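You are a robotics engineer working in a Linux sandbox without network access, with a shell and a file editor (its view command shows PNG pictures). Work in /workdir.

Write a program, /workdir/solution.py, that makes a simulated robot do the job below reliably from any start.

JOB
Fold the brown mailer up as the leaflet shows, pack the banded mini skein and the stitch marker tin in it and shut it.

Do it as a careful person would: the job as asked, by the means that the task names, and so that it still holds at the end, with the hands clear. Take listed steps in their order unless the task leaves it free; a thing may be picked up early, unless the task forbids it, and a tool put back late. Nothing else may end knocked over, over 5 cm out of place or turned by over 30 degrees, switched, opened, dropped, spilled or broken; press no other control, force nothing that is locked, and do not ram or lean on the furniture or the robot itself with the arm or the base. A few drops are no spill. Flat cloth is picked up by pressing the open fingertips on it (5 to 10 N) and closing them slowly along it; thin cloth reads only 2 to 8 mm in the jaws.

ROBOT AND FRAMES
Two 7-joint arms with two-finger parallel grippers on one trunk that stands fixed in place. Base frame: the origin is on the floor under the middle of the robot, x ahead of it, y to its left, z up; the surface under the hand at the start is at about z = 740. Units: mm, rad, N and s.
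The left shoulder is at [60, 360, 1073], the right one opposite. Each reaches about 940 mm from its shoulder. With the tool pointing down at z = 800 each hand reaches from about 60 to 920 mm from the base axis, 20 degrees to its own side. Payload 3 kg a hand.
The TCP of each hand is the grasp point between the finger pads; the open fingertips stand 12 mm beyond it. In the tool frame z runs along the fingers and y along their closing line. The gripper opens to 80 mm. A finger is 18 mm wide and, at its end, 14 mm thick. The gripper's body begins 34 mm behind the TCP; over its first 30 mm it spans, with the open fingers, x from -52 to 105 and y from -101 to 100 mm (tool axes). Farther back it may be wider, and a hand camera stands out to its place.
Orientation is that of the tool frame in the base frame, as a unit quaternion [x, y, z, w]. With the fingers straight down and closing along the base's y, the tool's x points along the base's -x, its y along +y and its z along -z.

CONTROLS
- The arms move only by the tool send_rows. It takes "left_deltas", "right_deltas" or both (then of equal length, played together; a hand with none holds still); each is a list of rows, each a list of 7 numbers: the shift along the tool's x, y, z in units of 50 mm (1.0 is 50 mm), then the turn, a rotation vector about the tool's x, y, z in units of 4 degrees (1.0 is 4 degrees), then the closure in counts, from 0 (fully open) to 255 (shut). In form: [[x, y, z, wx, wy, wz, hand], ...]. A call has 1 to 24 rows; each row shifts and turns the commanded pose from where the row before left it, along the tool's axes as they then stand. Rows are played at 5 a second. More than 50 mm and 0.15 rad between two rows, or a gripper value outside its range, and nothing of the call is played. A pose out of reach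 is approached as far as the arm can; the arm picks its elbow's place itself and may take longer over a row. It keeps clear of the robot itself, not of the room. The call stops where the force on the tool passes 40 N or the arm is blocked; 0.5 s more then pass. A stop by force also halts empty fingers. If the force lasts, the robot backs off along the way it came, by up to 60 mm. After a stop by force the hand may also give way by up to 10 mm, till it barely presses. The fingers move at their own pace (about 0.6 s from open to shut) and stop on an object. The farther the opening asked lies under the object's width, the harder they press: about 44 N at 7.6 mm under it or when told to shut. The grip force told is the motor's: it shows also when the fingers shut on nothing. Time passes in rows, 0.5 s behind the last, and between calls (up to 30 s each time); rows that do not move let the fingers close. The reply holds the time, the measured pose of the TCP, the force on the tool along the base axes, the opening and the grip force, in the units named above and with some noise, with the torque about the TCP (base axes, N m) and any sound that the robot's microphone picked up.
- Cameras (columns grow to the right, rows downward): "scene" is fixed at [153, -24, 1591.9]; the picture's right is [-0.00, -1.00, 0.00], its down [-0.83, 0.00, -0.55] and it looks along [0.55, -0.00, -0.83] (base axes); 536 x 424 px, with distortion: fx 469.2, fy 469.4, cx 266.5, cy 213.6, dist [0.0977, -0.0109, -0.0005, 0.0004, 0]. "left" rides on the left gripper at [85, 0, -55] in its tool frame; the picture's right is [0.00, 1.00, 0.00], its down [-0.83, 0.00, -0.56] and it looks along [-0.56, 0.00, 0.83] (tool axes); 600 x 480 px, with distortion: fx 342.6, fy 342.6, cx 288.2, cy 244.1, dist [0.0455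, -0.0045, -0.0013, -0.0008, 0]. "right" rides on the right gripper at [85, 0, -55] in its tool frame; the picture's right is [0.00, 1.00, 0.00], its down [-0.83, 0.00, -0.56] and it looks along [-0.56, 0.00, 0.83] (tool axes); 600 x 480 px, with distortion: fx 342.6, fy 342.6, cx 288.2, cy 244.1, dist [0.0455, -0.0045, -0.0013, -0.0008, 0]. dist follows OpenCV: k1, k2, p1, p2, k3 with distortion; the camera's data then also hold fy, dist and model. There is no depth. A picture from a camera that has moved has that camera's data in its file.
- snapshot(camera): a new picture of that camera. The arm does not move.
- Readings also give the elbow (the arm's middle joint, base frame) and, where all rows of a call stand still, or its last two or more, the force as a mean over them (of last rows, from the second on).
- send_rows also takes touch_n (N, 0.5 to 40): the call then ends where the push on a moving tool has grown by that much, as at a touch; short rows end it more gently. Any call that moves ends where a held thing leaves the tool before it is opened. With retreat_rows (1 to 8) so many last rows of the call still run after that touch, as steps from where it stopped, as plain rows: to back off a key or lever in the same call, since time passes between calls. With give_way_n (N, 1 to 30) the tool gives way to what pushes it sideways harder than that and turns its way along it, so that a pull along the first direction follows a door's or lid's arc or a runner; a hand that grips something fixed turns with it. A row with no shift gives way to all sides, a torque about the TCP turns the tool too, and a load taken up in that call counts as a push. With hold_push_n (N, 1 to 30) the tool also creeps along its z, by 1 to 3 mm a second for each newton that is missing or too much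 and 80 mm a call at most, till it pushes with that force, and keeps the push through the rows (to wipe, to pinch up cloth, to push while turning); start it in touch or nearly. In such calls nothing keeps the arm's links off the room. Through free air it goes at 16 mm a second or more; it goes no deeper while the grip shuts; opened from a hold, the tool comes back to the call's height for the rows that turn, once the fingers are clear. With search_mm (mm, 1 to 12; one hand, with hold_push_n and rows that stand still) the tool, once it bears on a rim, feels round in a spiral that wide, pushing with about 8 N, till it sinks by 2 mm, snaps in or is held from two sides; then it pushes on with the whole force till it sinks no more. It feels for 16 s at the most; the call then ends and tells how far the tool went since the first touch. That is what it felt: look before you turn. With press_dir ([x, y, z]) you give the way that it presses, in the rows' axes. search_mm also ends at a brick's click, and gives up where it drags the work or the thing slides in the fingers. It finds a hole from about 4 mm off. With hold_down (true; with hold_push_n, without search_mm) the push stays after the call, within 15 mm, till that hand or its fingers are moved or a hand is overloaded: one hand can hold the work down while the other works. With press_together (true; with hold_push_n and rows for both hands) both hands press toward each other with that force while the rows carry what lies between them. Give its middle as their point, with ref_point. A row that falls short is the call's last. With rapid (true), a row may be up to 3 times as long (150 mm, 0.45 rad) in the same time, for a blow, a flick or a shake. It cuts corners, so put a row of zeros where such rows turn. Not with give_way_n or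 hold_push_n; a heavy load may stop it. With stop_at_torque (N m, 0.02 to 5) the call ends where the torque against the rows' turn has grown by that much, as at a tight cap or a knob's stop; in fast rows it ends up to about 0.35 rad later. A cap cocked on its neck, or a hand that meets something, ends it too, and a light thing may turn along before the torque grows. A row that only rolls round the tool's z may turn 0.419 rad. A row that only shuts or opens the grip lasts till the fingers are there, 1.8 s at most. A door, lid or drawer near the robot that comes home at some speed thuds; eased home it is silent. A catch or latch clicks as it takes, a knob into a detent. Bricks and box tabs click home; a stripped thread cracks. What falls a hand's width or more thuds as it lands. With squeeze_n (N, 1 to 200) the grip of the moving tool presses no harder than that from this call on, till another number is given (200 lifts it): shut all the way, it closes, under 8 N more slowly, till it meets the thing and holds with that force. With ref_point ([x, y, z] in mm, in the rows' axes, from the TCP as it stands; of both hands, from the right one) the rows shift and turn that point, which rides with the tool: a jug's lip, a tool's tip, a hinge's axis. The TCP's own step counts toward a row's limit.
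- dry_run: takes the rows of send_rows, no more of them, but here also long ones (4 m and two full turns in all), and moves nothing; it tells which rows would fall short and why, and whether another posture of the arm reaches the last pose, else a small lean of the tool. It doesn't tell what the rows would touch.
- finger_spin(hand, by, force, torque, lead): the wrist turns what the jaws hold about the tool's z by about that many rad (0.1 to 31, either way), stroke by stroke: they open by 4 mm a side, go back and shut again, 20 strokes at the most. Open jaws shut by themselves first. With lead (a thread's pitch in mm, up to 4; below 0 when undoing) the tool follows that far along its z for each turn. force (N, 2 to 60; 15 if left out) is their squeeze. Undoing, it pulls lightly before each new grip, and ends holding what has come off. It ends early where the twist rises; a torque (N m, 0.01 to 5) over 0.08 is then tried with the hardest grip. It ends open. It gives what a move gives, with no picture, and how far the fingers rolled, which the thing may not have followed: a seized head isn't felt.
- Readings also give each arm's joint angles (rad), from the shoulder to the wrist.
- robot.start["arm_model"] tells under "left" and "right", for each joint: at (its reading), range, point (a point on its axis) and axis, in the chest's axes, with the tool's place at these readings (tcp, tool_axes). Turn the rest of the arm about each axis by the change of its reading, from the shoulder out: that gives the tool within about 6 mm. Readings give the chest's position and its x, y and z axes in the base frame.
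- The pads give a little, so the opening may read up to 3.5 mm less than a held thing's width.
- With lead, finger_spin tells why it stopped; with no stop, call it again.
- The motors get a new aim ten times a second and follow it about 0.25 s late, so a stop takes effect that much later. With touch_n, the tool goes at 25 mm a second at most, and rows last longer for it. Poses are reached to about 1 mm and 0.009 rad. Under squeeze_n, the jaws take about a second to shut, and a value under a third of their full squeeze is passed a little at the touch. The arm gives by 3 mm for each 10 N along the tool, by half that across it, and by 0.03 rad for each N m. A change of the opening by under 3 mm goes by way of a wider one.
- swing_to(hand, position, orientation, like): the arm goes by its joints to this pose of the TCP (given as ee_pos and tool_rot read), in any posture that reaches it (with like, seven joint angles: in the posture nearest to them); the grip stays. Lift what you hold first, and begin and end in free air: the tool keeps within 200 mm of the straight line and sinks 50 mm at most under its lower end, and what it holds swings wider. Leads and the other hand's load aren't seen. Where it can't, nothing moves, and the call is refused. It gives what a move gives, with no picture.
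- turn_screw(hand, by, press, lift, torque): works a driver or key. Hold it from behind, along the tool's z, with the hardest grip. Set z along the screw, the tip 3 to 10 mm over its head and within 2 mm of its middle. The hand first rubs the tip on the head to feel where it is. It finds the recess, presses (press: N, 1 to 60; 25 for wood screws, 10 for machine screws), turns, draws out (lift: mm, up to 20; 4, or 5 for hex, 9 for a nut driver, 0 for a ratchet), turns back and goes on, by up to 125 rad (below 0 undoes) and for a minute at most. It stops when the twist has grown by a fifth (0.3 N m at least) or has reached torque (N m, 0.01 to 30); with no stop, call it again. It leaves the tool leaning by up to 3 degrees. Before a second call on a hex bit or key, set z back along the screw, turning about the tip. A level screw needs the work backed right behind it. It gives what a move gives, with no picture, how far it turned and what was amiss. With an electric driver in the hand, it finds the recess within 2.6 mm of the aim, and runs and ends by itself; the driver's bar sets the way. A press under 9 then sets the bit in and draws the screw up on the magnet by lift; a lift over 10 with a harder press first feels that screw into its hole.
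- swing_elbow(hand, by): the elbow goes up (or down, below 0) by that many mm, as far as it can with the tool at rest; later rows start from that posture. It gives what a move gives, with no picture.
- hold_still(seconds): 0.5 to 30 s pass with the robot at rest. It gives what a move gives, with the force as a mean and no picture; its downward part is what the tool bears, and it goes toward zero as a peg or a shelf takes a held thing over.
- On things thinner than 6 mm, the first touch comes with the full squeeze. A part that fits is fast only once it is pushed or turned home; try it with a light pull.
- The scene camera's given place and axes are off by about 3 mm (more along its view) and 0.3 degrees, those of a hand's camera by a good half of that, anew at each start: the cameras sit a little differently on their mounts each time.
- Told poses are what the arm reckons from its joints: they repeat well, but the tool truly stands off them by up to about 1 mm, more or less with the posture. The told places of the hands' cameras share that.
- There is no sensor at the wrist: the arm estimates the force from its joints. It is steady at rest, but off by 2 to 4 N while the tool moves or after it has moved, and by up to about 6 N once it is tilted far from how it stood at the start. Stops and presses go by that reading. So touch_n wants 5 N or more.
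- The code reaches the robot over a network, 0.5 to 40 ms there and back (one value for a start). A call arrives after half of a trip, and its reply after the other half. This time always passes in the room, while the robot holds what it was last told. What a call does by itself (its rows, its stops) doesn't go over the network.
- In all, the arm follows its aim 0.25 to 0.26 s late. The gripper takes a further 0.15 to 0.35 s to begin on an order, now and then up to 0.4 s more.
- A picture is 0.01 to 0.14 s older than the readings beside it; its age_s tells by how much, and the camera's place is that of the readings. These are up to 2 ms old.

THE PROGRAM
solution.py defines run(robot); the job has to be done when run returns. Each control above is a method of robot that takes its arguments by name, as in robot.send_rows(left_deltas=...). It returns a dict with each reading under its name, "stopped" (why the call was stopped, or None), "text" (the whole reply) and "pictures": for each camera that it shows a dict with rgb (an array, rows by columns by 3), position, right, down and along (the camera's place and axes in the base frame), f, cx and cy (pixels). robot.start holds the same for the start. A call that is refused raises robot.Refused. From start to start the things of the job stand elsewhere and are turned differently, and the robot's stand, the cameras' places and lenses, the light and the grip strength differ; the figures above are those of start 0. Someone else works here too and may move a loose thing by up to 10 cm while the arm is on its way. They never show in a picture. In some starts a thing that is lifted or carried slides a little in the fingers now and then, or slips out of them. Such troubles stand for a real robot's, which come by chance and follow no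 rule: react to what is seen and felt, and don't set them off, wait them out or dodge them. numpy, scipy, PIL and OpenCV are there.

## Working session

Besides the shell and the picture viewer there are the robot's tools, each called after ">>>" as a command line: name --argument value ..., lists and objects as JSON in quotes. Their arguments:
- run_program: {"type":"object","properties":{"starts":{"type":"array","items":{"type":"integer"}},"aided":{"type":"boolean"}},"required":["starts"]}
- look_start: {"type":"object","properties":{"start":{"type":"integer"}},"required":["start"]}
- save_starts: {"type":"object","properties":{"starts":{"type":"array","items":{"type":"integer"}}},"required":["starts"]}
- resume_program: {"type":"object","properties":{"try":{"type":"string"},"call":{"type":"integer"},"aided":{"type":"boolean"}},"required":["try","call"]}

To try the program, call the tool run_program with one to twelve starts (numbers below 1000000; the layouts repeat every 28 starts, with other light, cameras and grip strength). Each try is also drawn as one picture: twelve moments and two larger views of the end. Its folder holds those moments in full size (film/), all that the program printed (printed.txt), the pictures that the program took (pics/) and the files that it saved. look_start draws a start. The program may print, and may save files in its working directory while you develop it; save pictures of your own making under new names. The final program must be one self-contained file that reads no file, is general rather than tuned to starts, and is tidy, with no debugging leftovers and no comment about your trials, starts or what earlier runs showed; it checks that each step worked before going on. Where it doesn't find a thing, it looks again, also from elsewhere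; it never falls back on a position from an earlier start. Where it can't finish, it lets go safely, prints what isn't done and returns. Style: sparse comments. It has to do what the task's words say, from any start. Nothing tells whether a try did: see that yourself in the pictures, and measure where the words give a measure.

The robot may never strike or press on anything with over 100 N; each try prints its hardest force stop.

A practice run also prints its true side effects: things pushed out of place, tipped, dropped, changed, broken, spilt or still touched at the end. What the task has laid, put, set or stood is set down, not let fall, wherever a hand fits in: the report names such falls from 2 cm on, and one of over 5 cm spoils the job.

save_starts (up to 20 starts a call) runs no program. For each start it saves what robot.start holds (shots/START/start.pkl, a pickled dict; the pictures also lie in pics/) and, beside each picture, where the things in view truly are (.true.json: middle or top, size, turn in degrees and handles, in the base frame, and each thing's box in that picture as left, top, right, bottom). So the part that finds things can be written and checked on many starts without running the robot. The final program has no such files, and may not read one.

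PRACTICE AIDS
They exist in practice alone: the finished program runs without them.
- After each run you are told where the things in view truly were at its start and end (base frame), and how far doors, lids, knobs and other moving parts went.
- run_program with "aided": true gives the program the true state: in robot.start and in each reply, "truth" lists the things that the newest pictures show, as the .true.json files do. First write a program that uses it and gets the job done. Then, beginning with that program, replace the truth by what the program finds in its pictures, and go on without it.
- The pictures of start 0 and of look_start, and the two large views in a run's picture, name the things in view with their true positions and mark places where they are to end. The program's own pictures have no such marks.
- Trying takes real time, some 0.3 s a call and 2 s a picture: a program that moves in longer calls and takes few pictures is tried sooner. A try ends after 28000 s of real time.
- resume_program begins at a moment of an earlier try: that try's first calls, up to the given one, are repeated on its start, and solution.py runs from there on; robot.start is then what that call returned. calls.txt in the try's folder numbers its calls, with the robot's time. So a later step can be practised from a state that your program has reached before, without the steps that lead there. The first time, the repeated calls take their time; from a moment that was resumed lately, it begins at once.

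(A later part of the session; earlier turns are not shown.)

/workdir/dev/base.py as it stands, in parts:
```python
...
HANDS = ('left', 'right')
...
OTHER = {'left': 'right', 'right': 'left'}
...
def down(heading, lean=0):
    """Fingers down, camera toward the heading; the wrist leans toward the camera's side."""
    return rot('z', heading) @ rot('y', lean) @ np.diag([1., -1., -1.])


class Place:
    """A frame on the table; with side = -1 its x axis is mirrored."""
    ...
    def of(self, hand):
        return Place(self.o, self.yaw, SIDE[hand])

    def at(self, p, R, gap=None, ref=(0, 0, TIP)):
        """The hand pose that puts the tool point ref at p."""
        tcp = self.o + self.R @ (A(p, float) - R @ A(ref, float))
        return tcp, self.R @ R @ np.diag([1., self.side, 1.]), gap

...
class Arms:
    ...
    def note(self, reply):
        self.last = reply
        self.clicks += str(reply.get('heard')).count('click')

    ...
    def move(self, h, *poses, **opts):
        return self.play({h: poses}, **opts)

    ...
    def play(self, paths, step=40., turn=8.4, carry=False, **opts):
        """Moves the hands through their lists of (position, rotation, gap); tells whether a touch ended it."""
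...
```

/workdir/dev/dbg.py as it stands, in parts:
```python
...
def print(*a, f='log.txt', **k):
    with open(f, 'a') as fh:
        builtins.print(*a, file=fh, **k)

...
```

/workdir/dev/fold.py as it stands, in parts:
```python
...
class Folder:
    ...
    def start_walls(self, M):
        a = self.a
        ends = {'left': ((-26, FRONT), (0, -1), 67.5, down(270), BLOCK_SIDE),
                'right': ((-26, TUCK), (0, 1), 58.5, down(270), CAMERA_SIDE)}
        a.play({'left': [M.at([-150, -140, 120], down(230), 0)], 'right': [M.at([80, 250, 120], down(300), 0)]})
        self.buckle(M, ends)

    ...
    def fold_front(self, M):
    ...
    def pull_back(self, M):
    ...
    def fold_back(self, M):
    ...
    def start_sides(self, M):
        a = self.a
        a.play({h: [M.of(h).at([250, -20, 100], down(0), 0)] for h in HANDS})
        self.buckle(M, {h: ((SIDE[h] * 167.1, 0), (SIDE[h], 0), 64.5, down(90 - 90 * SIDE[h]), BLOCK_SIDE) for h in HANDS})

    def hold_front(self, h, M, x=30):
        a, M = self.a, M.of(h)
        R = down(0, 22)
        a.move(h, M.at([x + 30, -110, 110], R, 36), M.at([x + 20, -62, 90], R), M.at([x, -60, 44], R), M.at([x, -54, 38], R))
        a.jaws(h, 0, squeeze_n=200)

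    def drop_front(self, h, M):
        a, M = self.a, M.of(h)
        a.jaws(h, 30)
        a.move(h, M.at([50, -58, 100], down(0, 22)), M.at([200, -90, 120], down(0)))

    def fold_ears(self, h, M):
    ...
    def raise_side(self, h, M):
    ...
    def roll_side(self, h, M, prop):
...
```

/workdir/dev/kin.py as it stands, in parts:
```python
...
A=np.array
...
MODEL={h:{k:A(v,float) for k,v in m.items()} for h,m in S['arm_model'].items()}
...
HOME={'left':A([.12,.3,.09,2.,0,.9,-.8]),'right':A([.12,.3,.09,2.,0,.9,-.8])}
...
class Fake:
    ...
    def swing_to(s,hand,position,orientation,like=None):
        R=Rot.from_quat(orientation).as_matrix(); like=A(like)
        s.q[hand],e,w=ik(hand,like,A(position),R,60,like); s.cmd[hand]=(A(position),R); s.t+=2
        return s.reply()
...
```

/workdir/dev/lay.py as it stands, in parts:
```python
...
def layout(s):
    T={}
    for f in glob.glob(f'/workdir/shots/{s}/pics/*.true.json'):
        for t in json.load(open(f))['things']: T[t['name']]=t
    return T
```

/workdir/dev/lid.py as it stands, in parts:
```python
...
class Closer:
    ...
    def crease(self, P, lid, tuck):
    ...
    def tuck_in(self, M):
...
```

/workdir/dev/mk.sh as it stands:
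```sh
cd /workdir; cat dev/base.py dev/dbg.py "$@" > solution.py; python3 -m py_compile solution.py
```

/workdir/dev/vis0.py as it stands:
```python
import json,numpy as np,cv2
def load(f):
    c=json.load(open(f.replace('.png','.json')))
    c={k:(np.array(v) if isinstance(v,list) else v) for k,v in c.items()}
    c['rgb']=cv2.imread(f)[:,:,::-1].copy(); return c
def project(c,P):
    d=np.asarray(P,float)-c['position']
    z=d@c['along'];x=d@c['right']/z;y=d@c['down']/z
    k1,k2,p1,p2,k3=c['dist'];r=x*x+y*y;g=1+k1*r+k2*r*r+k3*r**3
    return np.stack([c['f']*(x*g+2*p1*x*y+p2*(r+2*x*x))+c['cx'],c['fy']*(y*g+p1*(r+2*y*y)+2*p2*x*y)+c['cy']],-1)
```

```bash
cd /workdir && cat dev/kin.py dev/k1.py dev/lay.py dev/maps.py dev/e3.py dev/logs.sh && python3 -c "
import sys; sys.path.insert(0,'dev')
from lay import layout
for s in range(28): print(s, layout(s))
" | cut -c1-400 | head -3
```

```text
import pickle, glob, numpy as np
from scipy.spatial.transform import Rotation as Rot
A=np.array
S=pickle.load(open('/workdir/shots/0/start.pkl','rb'))
MODEL={h:{k:A(v,float) for k,v in m.items()} for h,m in S['arm_model'].items()}
CH=A([0,0,1073.])
def rod(a,t):
    K=A([[0,-a[2],a[1]],[a[2],0,-a[0]],[-a[1],a[0],0]])
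    return np.eye(3)+np.sin(t)*K+(1-np.cos(t))*K@K
def fk(h,q):
    m=MODEL[h]; R=np.eye(3); t=np.zeros(3); P=[];Z=[]
    for i in range(7):
        p=m['point'][i]; a=m['axis'][i]/np.linalg.norm(m['axis'][i])
        P.append(R@p+t+CH); Z.append(R@a)
        Ri=rod(a,q[i]-m['at'][i]); t=t+R@(p-Ri@p); R=R@Ri
    return R@m['tcp']+t+CH, R@m['tool_axes'].T, A(P), A(Z)
def jac(h,q):
    p,R,P,Z=fk(h,q)
    return p,R,np.vstack([np.cross(Z,p-P).T/1000,Z.T])
def trace(run):
    f=open(glob.glob('/workdir/runs/%s*'%run)[0]+'/trace.pkl','rb'); o=[]
    while True:
        try: o.append(pickle.load(f))
        except EOFError: return o

HOME={'left':A([.12,.3,.09,2.,0,.9,-.8]),'right':A([.12,.3,.09,2.,0,.9,-.8])}
def ik(h,q,p,R,n=12,like=None):
    lo,hi=MODEL[h]['range'].T; q=q.copy()
    for i in range(n):
        p0,R0,J=jac(h,q)
        e=np.r_[(p-p0)/1000,Rot.from_matrix(R@R0.T).as_rotvec()]
        if like is None and np.abs(e).max()<2e-4: break
        free=np.ones(7,bool)
        for _ in range(3):
            Jf=J*free
            Ji=Jf.T@np.linalg.inv(Jf@Jf.T+1e-5*np.eye(6))
            d=Ji@e
            if like is not None and i<n-8: d+=(np.eye(7)-Ji@Jf)@((like-q)*free)*.3
            d*=min(1,.3/max(np.abs(d).max(),1e-9))
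            bad=((q+d>hi)|(q+d<lo))&free
            if not bad.any(): break
            free&=~bad
        q=np.clip(q+d,lo,hi)
    p0,R0,_,_=fk(h,q)
    return q,np.linalg.norm(p-p0),np.linalg.norm(Rot.from_matrix(R@R0.T).as_rotvec())
def balls(h,q):
    p,R,P,Z=fk(h,q); o=[]
    for a,b,r in ((P[0],P[2],65),(P[3],P[4],58),(P[4],P[6]-R[:,2]*107,52),(P[6]-R[:,2]*150,p-R[:,2]*150,48)):
        o+=[[*(a+(b-a)*t),r] for t in np.linspace(0,1,5)]
    for y in (-82,-41,0,41,82):
        for z in (-54,-95): o.append([*(p+R@[0,y,z]),22])
    o+=[[*(p+R@[95,0,-65]),22],[*(p+R@[-36,0,-62]),20]]
    return A(o)
class Fake:
    Refused=RuntimeError
    def __init__(s):
        s.q={h:A(S[h+'_joint angles']) for h in MODEL}; s.cmd={h:fk(h,s.q[h])[:2] for h in MODEL}; s.t=0; s.log=[]
        s.start=s.reply()
    def reply(s,**k):
        r=dict(stopped=None,text='',time=s.t,heard='click',**k)
        for h in MODEL:
            p,R=s.cmd[h]
            r.update({h+'_ee_pos':p,h+'_tool_rot':Rot.from_matrix(R).as_quat(),h+'_width':3.,h+'_wrist_force':[0,0,0],h+'_joint angles':s.q[h]})
        return r
    def hold_still(s,seconds): s.t+=seconds; return s.reply()
    def swing_to(s,hand,position,orientation,like=None):
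        R=Rot.from_quat(orientation).as_matrix(); like=A(like)
        s.q[hand],e,w=ik(hand,like,A(position),R,60,like); s.cmd[hand]=(A(position),R); s.t+=2
        return s.reply()
    def send_rows(s,**k):
        hs=[h for h in MODEL if h+'_deltas' in k]
        for rows in zip(*[k[h+'_deltas'] for h in hs]):
            rec={}
            for h,row in zip(hs,rows):
                p,R=s.cmd[h]; q0=s.q[h]
                for f in (.5,1):
                    p1=p+R@A(row[:3])*50*f; R1=R@Rot.from_rotvec(np.radians(A(row[3:6])*4*f)).as_matrix()
                    s.q[h],e,w=ik(h,s.q[h],p1,R1)
                s.cmd[h]=(p1,R1); rec[h]=(s.q[h].copy(),e,w,np.abs(s.q[h]-q0).max())
            a,b=(balls(h,s.q[h]) for h in MODEL)
            rec['d']=(np.linalg.norm(a[:,None,:3]-b[None,:,:3],axis=2)-a[:,None,3]-b[None,:,3]).min()
            rec['balls']=np.vstack([a,b])
            s.log.append(rec); s.t+=.2
        s.t+=.55
        r=s.reply()
        if 'touch_n' in k: r['stopped']='as much as was asked'
        return r
    def report(s,name):
        o='%-12s %3ds d=%3d'%(name,s.t,min([r['d'] for r in s.log] or [999]))
        for h in MODEL:
            L=[r[h] for r in s.log if h in r]
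            if L:
                Q=A([l[0] for l in L])
                o+=' |%s '%h[0]+' '.join('q%d %.1f..%.1f'%(i+1,Q[:,i].min(),Q[:,i].max()) for i in (2,3,4,5,6))+' v%.2f'%max(l[3] for l in L)
                e,w=max(l[1] for l in L),max(l[2] for l in L)
                if e>1 or w>.01: o+=' SHORT %.0f %.2f'%(e,w)
        log,s.log=s.log,[]
        print(o); return log
import sys; sys.path.insert(0,'/workdir/dev')
from kin import *
for f in ('base','fold','lid'): exec(open('/workdir/dev/%s.py'%f).read())
x,y,yaw=map(float,sys.argv[1:4])
r=Fake(); a=Arms(r); f=Folder(a); c=Closer(a); M=Place([x,y,740],yaw)
def home():
    a.play({h:[M.of(h).at([250,-20,150],down(0),0)] for h in HANDS})
    for h in HANDS:
        p,R=a.aim[h]; a.note(r.swing_to(h,p,Rot.from_matrix(R).as_quat(),HOME[h]))
    r.log=[]
f.start_walls(M); r.report('start_walls')
f.fold_front(M); r.report('front')
f.pull_back(M); r.report('pull_back')
f.fold_back(M); r.report('back')
a.move('right',M.at([-26,170,35],down(90,35)),M.at([200,190,60],down(70,20),0),M.at([280,60,100],down(0)))
a.move('left',M.at([-26,-130,100],down(250,10))); r.report('trans')
for h in HANDS:
    home(); f.hold_front(h,M); f.fold_ears(OTHER[h],M); f.drop_front(h,M); r.report('ears')
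home(); f.start_sides(M); r.report('start_sides')
for h in HANDS:
    home(); f.hold_front(h,M,45); f.raise_side(OTHER[h],M); r.report('raise'); f.roll_side(OTHER[h],M,h=='left'); r.report('roll')
home(); c.crease(lambda:M,-15,15); r.report('crease')
c.tuck_in(M); r.report('tuck_in')
import json,glob,numpy as np
def layout(s):
    T={}
    for f in glob.glob(f'/workdir/shots/{s}/pics/*.true.json'):
        for t in json.load(open(f))['things']: T[t['name']]=t
    return T
import sys,pickle; sys.path.insert(0,'/workdir/dev')
from vis0 import *
def topdown(c,res=4):
    xs=np.arange(1200,100,-res); ys=np.arange(850,-650,-res)
    P=np.stack(np.broadcast_arrays(xs[:,None],ys[None,:],740.),-1).astype(float)
    uv=project(c,P).astype(np.float32)
    im=cv2.remap(c['rgb'],uv[...,0],uv[...,1],cv2.INTER_LINEAR)
    for x in range(200,1200,200):
        for y in range(-600,850,200): cv2.circle(im,((850-y)//res,(1200-x)//res),2 if y==0 else 1,(255,0,0),-1)
    return im
if __name__=='__main__':
    ims=[]
    for s in map(int,sys.argv[2:]):
        c={k:(np.array(v) if isinstance(v,list) else v) for k,v in pickle.load(open(f'/workdir/shots/{s}/start.pkl','rb'))['pictures']['scene'].items()}
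        im=topdown(c); cv2.putText(im,str(s),(5,20),0,.7,(255,255,0),2); ims.append(im)
    while len(ims)%4: ims.append(ims[0]*0)
    cv2.imwrite(sys.argv[1],np.vstack([np.hstack(ims[i:i+4]) for i in range(0,len(ims),4)])[:,:,::-1])

def run(robot):
    a = Arms(robot)
    W = Place([0, 0, 740], 0)
    pics = []
    for x in (640, 400):
        a.play({'left': [W.at([x, 380, 380], down(180, -18), 80)], 'right': [W.at([x, -130, 380], down(180, -18), 80)]})
        for h in HANDS:
            r = robot.snapshot(camera=h)
            pics.append((h, r))
    print([k for k in r], list(a.last['pictures']) if 'pictures' in a.last else None)
    pickle.dump(pics, open('survey.pkl', 'wb'))
cd /workdir; for d in $(ls -d runs/* | tail -$1); do echo $d; cut -c1-${4:-200} $d/log.txt | sed -n "$2,$3p"; done; date
0 {'brown mailer': {'name': 'brown mailer', 'centre': [579.0, -9.0, 741.0], 'size': [186.0, 108.0, 3.0], 'yaw': -148.0, 'tilt': 0, 'foot_top_z': [740.0, 743.0], 'box': [-32, -12, 119, 153]}, 'banded mini skein': {'name': 'banded mini skein', 'centre': [851.0, 205.0, 752.0], 'size': [110.0, 35.0, 24.0], 'yaw': 93.0, 'tilt': 0, 'foot_top_z': [740.0, 764.0], 'box': [214, 272, 306, 302]}, 'brown maile
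1 {'brown mailer': {'name': 'brown mailer', 'centre': [622.0, 98.0, 741.0], 'size': [186.0, 108.0, 3.0], 'yaw': -135.0, 'tilt': 0, 'foot_top_z': [740.0, 743.0], 'box': [28, 40, 230, 229]}, 'banded mini skein': {'name': 'banded mini skein', 'centre': [867.0, 324.0, 752.0], 'size': [110.0, 35.0, 24.0], 'yaw': 120.0, 'tilt': 0, 'foot_top_z': [740.0, 764.0], 'box': [287, 290, 359, 331]}, 'brown mailer
2 {'brown mailer': {'name': 'brown mailer', 'centre': [529.0, -101.0, 741.0], 'size': [186.0, 108.0, 3.0], 'yaw': -166.0, 'tilt': 0, 'foot_top_z': [740.0, 743.0], 'box': [-32, -12, 74, 95]}, 'banded mini skein': {'name': 'banded mini skein', 'centre': [795.0, 111.0, 752.0], 'size': [110.0, 35.0, 24.0], 'yaw': -84.0, 'tilt': 0, 'foot_top_z': [740.0, 764.0], 'box': [185, 216, 274, 248]}, 'brown mailTraceback (most recent call last):
  File "<string>", line 4, in <module>
    for s in range(28): print(s, layout(s))
                        ~~~~~^^^^^^^^^^^^^^
BrokenPipeError: [Errno 32] Broken pipe
```

View /workdir/start0/pics/000_scene.png

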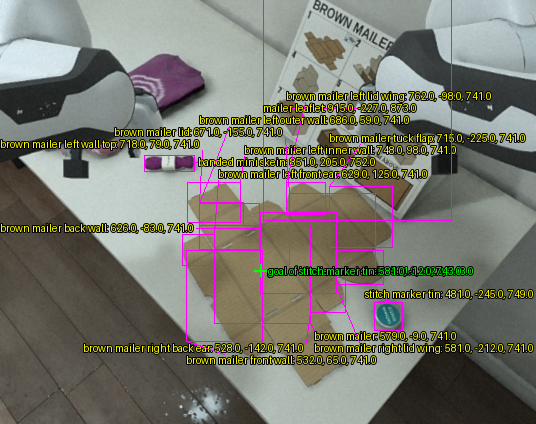

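```bash
cd /workdir && python3 -c "
import sys; sys.path.insert(0,'dev')
from lay import layout
for s in range(28):
    T=layout(s)
    f=lambda k: '%4d %4d %4d'%(*T[k]['centre'][:2],T[k].get('yaw',0)) if k in T else '      -       '
    print('%2d'%s,'M',f('brown mailer'),'| skein',f('banded mini skein'),'| tin',f('stitch marker tin')[:9],'| leaf',f('mailer leaflet'))
print([k for k in layout(0) if 'brown' not in k])
" ; python3 dev/maps.py /tmp/maps.png 0 1 2 3 4 5 6 7 8 9 10 11 12 13 14 15
```

```text
 0 M  579   -9 -148 | skein  851  205   93 | tin  481 -245 | leaf  915 -227 -135
 1 M  622   98 -135 | skein  867  324  120 | tin  538 -152 | leaf       -       
 2 M  529 -101 -166 | skein  795  111  -84 | tin  371 -267 | leaf       -       
 3 M  547  -39  -96 | skein  528  254  178 | tin  652 -283 | leaf       -       
 4 M  440   86  -94 | skein  376  385   -9 | tin  503 -252 | leaf       -       
 5 M  569   -4 -112 | skein  791  233  112 | tin  374 -194 | leaf  862 -367 -135
 6 M  436   -5 -104 | skein  365  265  109 | tin  548 -237 | leaf       -       
 7 M  659 -144  122 | skein  882   65 -137 | tin  368 -337 | leaf       -       
 8 M  429  339  -91 | skein  571  609   75 | tin  538  140 | leaf       -       
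 9 M  480   45   37 | skein  624  271    9 | tin       -   | leaf       -       
10 M  411  291  -53 | skein  412  589  -20 | tin  389   12 | leaf  792  218  -91
11 M  601  -38  -19 | skein  780  256  -46 | tin  366 -315 | leaf       -       
12 M  485   24 -131 | skein  382  272  139 | tin  432 -263 | leaf       -       
13 M  685   53  100 | skein  837  222   70 | tin  406 -172 | leaf  875 -252 -137
14 M  610   -8 -137 | skein  751  282  -16 | tin  561 -301 | leaf       -       
15 M  569  -26 -132 | skein  824   67 -109 | tin  532 -251 | leaf       -       
16 M  601   -8 -145 | skein  797  259  124 | tin  421 -228 | leaf  938 -260 -134
17 M  562 -142 -156 | skein  847   32  -63 | tin  314 -255 | leaf       -       
18 M  407  -76 -114 | skein  643  253 -144 | tin  433 -323 | leaf       -       
19 M  560 -138  -46 | skein  636  141  -55 | tin  349 -221 | leaf       -       
20 M  605   14 -133 | skein  871  212  -46 | tin  367 -235 | leaf  944 -252 -138
21 M  448  319  -60 | skein  392  658   38 | tin  613    5 | leaf       -       
22 M  532   30  -29 | skein  449  350   85 | tin  475 -300 | leaf       -       
23 M  509   68  -83 | skein  630  311  154 | tin  525 -258 | leaf       -       
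24 M  547 -104 -166 | skein  827   85  -93 | tin  316 -321 | leaf       -       
25 M  642   58 -165 | skein  840  354   66 | tin  535 -246 | leaf  913 -213 -131
26 M  510  -36  -33 | skein  556  307  177 | tin  433 -315 | leaf       -       
27 M  535 -109 -112 | skein  793  150  133 | tin  324 -184 | leaf       -       
['banded mini skein', 'stitch marker tin', 'mailer leaflet']
```

View /tmp/maps.png

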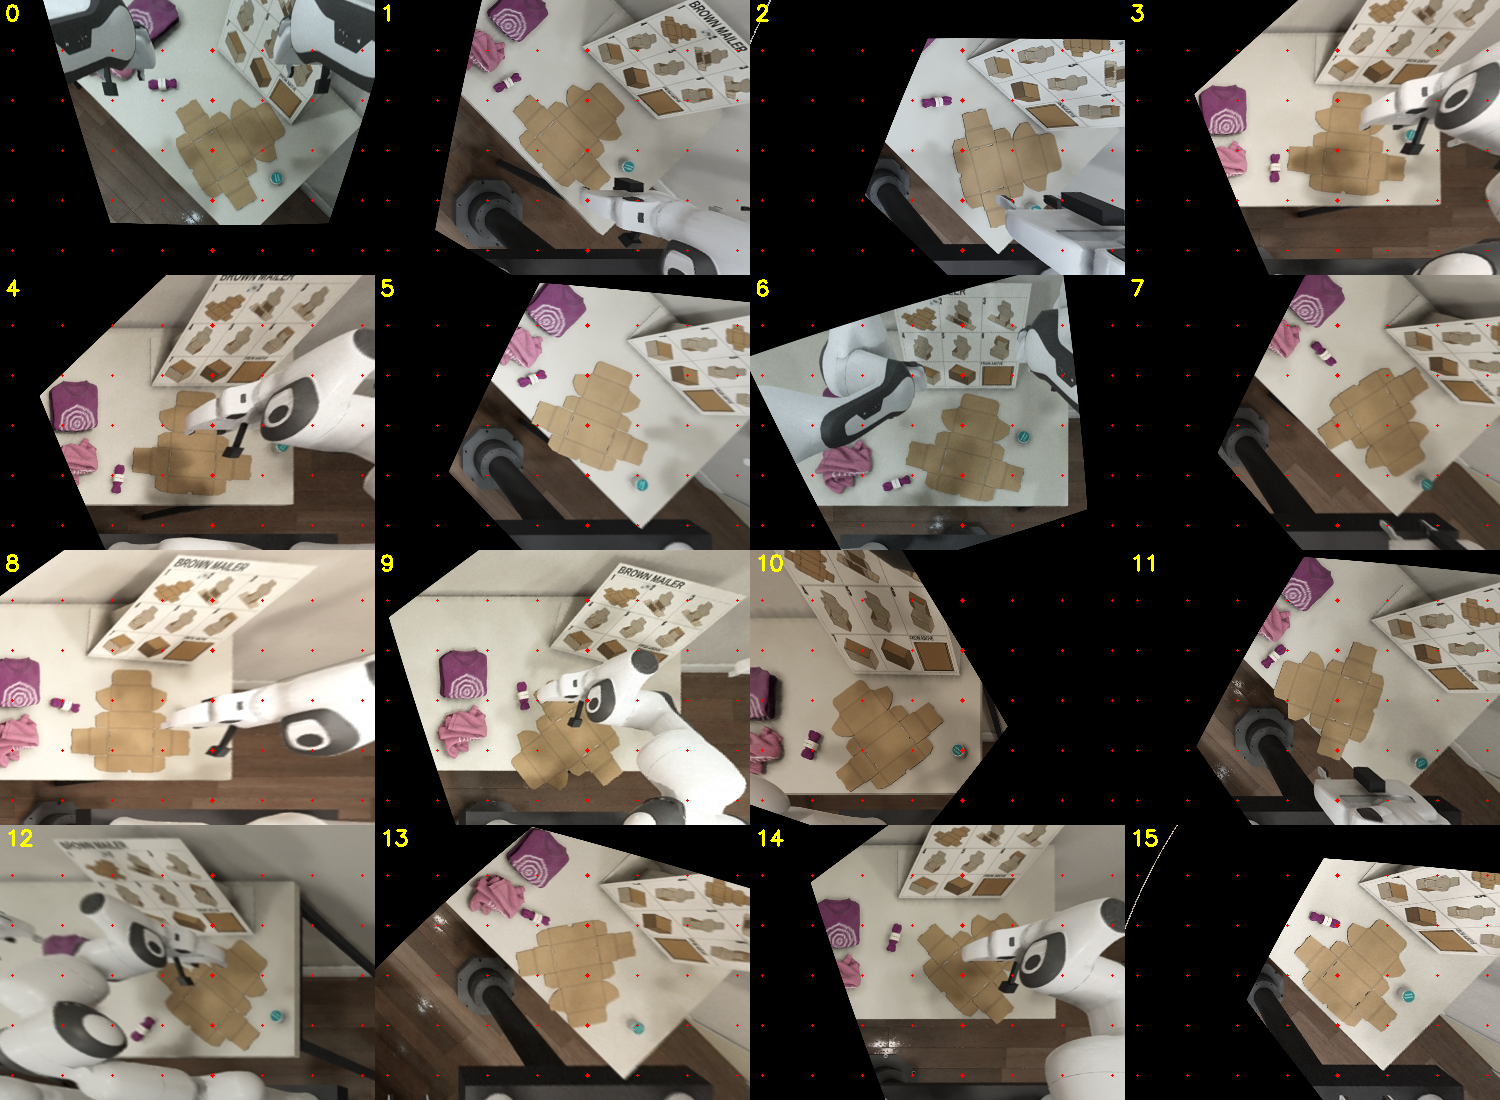

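```bash
cd /workdir && python3 -c "
import pickle,numpy as np
for s in range(30):
    S=pickle.load(open(f'shots/{s}/start.pkl','rb')); c=S['pictures']['scene']
    print(s,np.round(c['position']),np.round(c['along'],2),np.round(S['left_ee_pos']),np.round(S['right_ee_pos']),np.round(S['chest position']))
"; time python3 dev/k1.py 520 -88 -110
```

```text
0 [ 153.  -24. 1592.] [ 0.55 -0.   -0.83] [ 652.  237. 1022.] [ 629. -246. 1059.] [   0.   -0. 1073.]
1 [ 850.  952. 1756.] [-0.14 -0.68 -0.72] [ 572.  273. 1079.] [ 498. -149. 1032.] [  -0.   -0. 1073.]
2 [ 876.  614. 1372.] [-0.29 -0.73 -0.62] [ 644.  189. 1071.] [ 454. -313.  981.] [  -0.    0. 1073.]
3 [ 204.  842. 1700.] [ 0.28 -0.67 -0.68] [ 541.  142. 1050.] [ 521. -195.  982.] [  -0.    0. 1073.]
4 [  74.  986. 1686.] [ 0.3  -0.69 -0.65] [438. 279. 991.] [ 544. -110. 1035.] [  -0.   -0. 1073.]
5 [1013.  826. 1557.] [-0.34 -0.71 -0.62] [453. 732. 977.] [ 632. -220. 1010.] [  -0.   -0. 1073.]
6 [ 155.  -26. 1725.] [ 0.34  0.1  -0.93] [ 574.  194. 1009.] [ 614. -238. 1063.] [   0.   -0. 1073.]
7 [1156.  836. 1526.] [-0.38 -0.76 -0.53] [ 542.  132. 1036.] [ 488. -359. 1009.] [  -0.    0. 1073.]
8 [ 144. 1583. 1814.] [ 0.2  -0.76 -0.61] [ 404.  509. 1024.] [ 553.    4. 1043.] [  -0.   -0. 1073.]
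9 [ 164. 1122. 2066.] [ 0.21 -0.64 -0.74] [534. 298. 977.] [ 607. -283. 1014.] [  -0.   -0. 1073.]
10 [  -8. -275. 1389.] [ 0.49  0.61 -0.63] [ 376.  519. 1020.] [ 619.   18. 1066.] [  -0.    0. 1073.]
11 [ 939.  600. 1482.] [-0.36 -0.63 -0.69] [ 554.  214. 1026.] [ 463. -274. 1069.] [  -0.   -0. 1073.]
12 [ -179. -1546.  2218.] [ 0.33  0.71 -0.62] [ 569.  323. 1026.] [ 512. -231.  984.] [   0.   -0. 1073.]
13 [1122.  823. 1446.] [-0.61 -0.56 -0.56] [432. 753. 974.] [ 624. -253.  979.] [  -0.    0. 1073.]
14 [ 383.  801. 1807.] [ 0.21 -0.6  -0.77] [ 587.  174. 1058.] [ 523. -212. 1021.] [   0.    0. 1073.]
15 [ 984.  572. 1293.] [-0.41 -0.75 -0.53] [497. 196. 995.] [ 477. -279. 1024.] [   0.    0. 1073.]
16 [ 978.  615. 1456.] [-0.36 -0.65 -0.67] [ 614.  288. 1068.] [ 615. -265. 1040.] [  -0.    0. 1073.]
17 [ 1.000e+00 -1.740e+02  1.627e+03] [ 0.55  0.02 -0.83] [ 544.  119. 1020.] [ 467. -412.  980.] [   0.    0. 1073.]
18 [ 328.  651. 1448.] [ 0.15 -0.72 -0.68] [ 505.  128. 1055.] [ 482. -300.  994.] [   0.    0. 1073.]
19 [ 918.  524. 1556.] [-0.32 -0.63 -0.71] [482.  60. 984.] [ 598. -315. 1068.] [  -0.   -0. 1073.]
20 [1066.  724. 1800.] [-0.27 -0.61 -0.75] [ 636.  264. 1038.] [ 652. -223. 1003.] [   0.    0. 1073.]
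21 [  40.   -5. 1655.] [ 0.39  0.41 -0.82] [ 385.  521. 1060.] [ 548.   10. 1071.] [  -0.   -0. 1073.]
22 [  -72. -1160.  1898.] [ 0.38  0.66 -0.65] [578. 232. 993.] [ 533. -228. 1013.] [  -0.    0. 1073.]
23 [ 268.  153. 1711.] [ 0.22 -0.2  -0.96] [ 600.  328. 1038.] [ 654. -146. 1070.] [  -0.   -0. 1073.]
24 [ 778.  604. 1705.] [-0.18 -0.62 -0.76] [417. 581. 983.] [ 412. -341. 1053.] [   0.    0. 1073.]
25 [ 493. 1289. 1736.] [ 0.09 -0.81 -0.58] [ 342.  671. 1036.] [ 612. -241.  986.] [  -0.   -0. 1073.]
26 [ 239.  -65. 1760.] [ 0.18  0.1  -0.98] [ 650.  210. 1041.] [ 579. -240. 1009.] [   0.    0. 1073.]
27 [ 446.   59. 1791.] [ 0.12 -0.09 -0.99] [ 630.  230. 1041.] [ 454. -279. 1054.] [  -0.   -0. 1073.]
28 [ 874.  450. 1589.] [-0.18 -0.53 -0.83] [ 652.  253. 1012.] [ 474. -245. 1031.] [   0.    0. 1073.]
29 [ 886.  770. 1406.] [-0.24 -0.73 -0.64] [ 496.  365. 1027.] [ 482. -180. 1045.] [  -0.   -0. 1073.]
start_walls   24s d=123 |l q3 0.1..0.3 q4 2.0..2.5 q5 -0.3..-0.0 q6 0.3..0.9 q7 -0.4..0.7 v0.22 |r q3 -0.0..0.1 q4 1.0..2.0 q5 -0.1..0.0 q6 0.8..1.0 q7 0.0..0.6 v0.18
front         43s d= 20 |l q3 -0.9..0.1 q4 2.2..2.5 q5 -0.5..-0.1 q6 -0.5..0.3 q7 0.7..1.1 v0.12 |r q3 0.0..0.8 q4 1.1..2.0 q5 -0.3..-0.0 q6 0.8..1.0 q7 -2.3..0.5 v0.14
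pull_back     61s d= 15 |r q3 0.2..0.7 q4 1.3..2.1 q5 -0.4..-0.1 q6 0.8..1.0 q7 -2.2..-0.6 v0.13
back          81s d= 34 |l q3 -0.9..-0.4 q4 2.2..2.5 q5 -0.5..-0.2 q6 -0.5..-0.1 q7 1.1..1.2 v0.20 |r q3 0.4..0.7 q4 1.1..1.9 q5 -0.5..-0.1 q6 0.9..1.5 q7 -2.4..-0.9 v0.14
trans         86s d=219 |l q3 -0.9..0.3 q4 2.5..2.5 q5 -0.7..-0.4 q6 -0.4..0.3 q7 0.4..1.1 v0.50 |r q3 0.4..0.6 q4 0.9..2.7 q5 -0.2..-0.0 q6 0.4..1.5 q7 -2.4..-1.2 v0.27
ears         133s d= 77 |l q3 0.2..0.6 q4 2.2..2.4 q5 -0.1..0.5 q6 0.3..0.7 q7 -1.7..-1.4 v0.13 |r q3 0.0..0.4 q4 2.4..3.0 q5 0.0..2.1 q6 0.3..0.9 q7 -1.1..1.1 v0.28
ears         179s d= 77 |l q3 0.0..0.4 q4 1.7..2.4 q5 -0.1..1.2 q6 0.6..1.0 q7 -1.5..1.1 v0.14 |r q3 -0.1..0.1 q4 2.4..3.0 q5 -0.1..1.6 q6 0.2..0.5 q7 -2.1..-0.8 v0.39
start_sides  207s d=339 |l q3 0.2..0.2 q4 2.0..2.2 q5 -0.2..-0.1 q6 0.4..0.6 q7 -1.5..-1.3 v0.07 |r q3 -0.0..-0.0 q4 2.7..2.9 q5 -0.0..0.0 q6 0.0..0.4 q7 -1.1..-1.1 v0.10
raise        234s d= 59 |l q3 0.3..0.6 q4 2.2..2.4 q5 -0.0..0.5 q6 0.3..0.6 q7 -1.7..-1.5 v0.15 |r q3 -0.1..0.2 q4 2.6..2.9 q5 -0.0..1.4 q6 0.1..0.5 q7 -1.1..0.7 v0.22
roll         268s d= 40 |l q3 0.2..0.7 q4 1.5..2.2 q5 -0.1..0.8 q6 0.3..1.0 q7 -2.3..-1.5 v0.23 |r q3 -0.8..-0.1 q4 2.4..2.9 q5 -0.4..1.3 q6 0.3..0.5 q7 -0.5..0.6 v0.38
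raise        295s d= 59 |l q3 0.0..0.2 q4 2.0..2.2 q5 -0.2..0.4 q6 0.5..0.7 q7 -1.4..0.2 v0.11 |r q3 -0.0..0.0 q4 2.4..2.9 q5 0.2..1.6 q6 0.2..0.4 q7 -2.1..-1.1 v0.39
roll         321s d= 40 |l q3 -0.2..0.2 q4 2.0..2.3 q5 0.0..0.5 q6 0.5..0.7 q7 -0.7..0.2 v0.22 |r q3 -0.3..0.0 q4 2.4..2.8 q5 1.3..1.7 q6 0.2..0.9 q7 -2.7..-1.8 v0.39
crease       437s d=185 |l q3 -0.0..0.7 q4 1.2..2.1 q5 -0.1..1.8 q6 0.8..1.3 q7 -2.0..1.3 v0.20 |r q3 -0.4..0.2 q4 2.2..3.0 q5 -0.1..2.6 q6 0.3..1.9 q7 -2.6..1.5 v0.46
tuck_in      510s d= 19 |l q3 -0.0..0.7 q4 1.8..2.5 q5 -1.2..0.8 q6 0.1..1.1 q7 -2.0..1.6 v0.51 |r q3 -0.2..0.0 q4 1.1..2.7 q5 -0.1..0.5 q6 0.6..2.0 q7 -1.2..-1.0 v0.19
real	0m7.291s
user	0m7.219s
sys	0m0.104s
```

```bash
cd /workdir && cat > dev/k2.py <<'EOF'
import os; os.environ['OMP_NUM_THREADS']='1'; os.environ['OPENBLAS_NUM_THREADS']='1'
import sys; sys.path.insert(0,'/workdir/dev')
from kin import *
for f in ('base','fold','lid'): exec(open('/workdir/dev/%s.py'%f).read())
def test(p):
    x,y,yaw=p
    r=Fake(); a=Arms(r); f=Folder(a); c=Closer(a); M=Place([x,y,740],yaw); out={}
    def home():
        a.play({h:[M.of(h).at([250,-20,150],down(0),0)] for h in HANDS})
        for h in HANDS:
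            p,R=a.aim[h]; a.note(r.swing_to(h,p,Rot.from_matrix(R).as_quat(),HOME[h]))
        r.log=[]
    def rep(name):
        for h in HANDS:
            L=[q[h] for q in r.log if h in q]
            if L:
                Q=A([l[0] for l in L]); out[name,h]=(Q.min(0),Q.max(0),max(l[1] for l in L),max(l[2] for l in L),max(l[3] for l in L),min(q['d'] for q in r.log))
        r.log=[]
    home()
    f.start_walls(M); rep('start_walls')
    f.fold_front(M); rep('front')
    f.pull_back(M); rep('pull_back')
    f.fold_back(M); rep('back')
    a.move('right',M.at([-26,170,35],down(90,35)),M.at([200,190,60],down(70,20),0),M.at([280,60,100],down(0)))
    a.move('left',M.at([-26,-130,100],down(250,10))); rep('trans')
    for h in HANDS:
        home(); f.hold_front(h,M); f.fold_ears(OTHER[h],M); f.drop_front(h,M); rep('ears'+OTHER[h][0])
    home(); f.start_sides(M); rep('start_sides')
    for h in HANDS:
        home(); f.hold_front(h,M,45); f.raise_side(OTHER[h],M); rep('raise'+OTHER[h][0]); f.roll_side(OTHER[h],M,h=='left'); rep('roll'+OTHER[h][0])
    home(); c.crease(lambda:M,-15,15); rep('crease')
    home(); c.tuck_in(M); rep('tuck_in')
    return p,out
if __name__=='__main__':
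    G=[(x,y,yaw) for yaw in (-110,-90,-130,-70,-150) for x in range(380,701,50) for y in (-200,-100,0,100,200,300)]
    R={}
    for p in G:
        R[p]=test(p)[1]; pickle.dump(R,open('/workdir/dev/feas.pkl','wb'))
EOF
(nohup python3 dev/k2.py > /tmp/k2.log 2>&1 &) ; python3 -c "
import sys; sys.path.insert(0,'dev')
from kin import *
print(MODEL['left']['range'], MODEL['right']['range'])"
cat > dev/e3.py <<'EOF'

def run(robot):
    a = Arms(robot)
    W = Place([0, 0, 740], 0)
    pics = []
    for x, lean, ys in ((690, -10, (330, -170)), (420, -20, (400, -170))):
        a.play({h: [W.at([x, y, 380], down(180, lean), 80)] for h, y in zip(HANDS, ys)})
        for h in HANDS:
            r = robot.snapshot(camera=h)
            pics.append((h, {**{k: v for k, v in a.last.items() if k != 'pictures'}, 'pictures': r['pictures']}))
    pickle.dump(pics, open('survey.pkl', 'wb'))
EOF
sh dev/mk.sh dev/e3.py
```

```text
[[-2.86234  2.86234]
 [-1.72788  1.72788]
 [-2.86234  2.86234]
 [ 0.10472  3.03687]
 [-2.86234  2.86234]
 [-0.57596  3.12414]
 [-3.64774  2.07694]] [[-2.86234  2.86234]
 [-1.72788  1.72788]
 [-2.86234  2.86234]
 [ 0.10472  3.03687]
 [-2.86234  2.86234]
 [-0.57596  3.12414]
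 [-3.64774  2.07694]]
```

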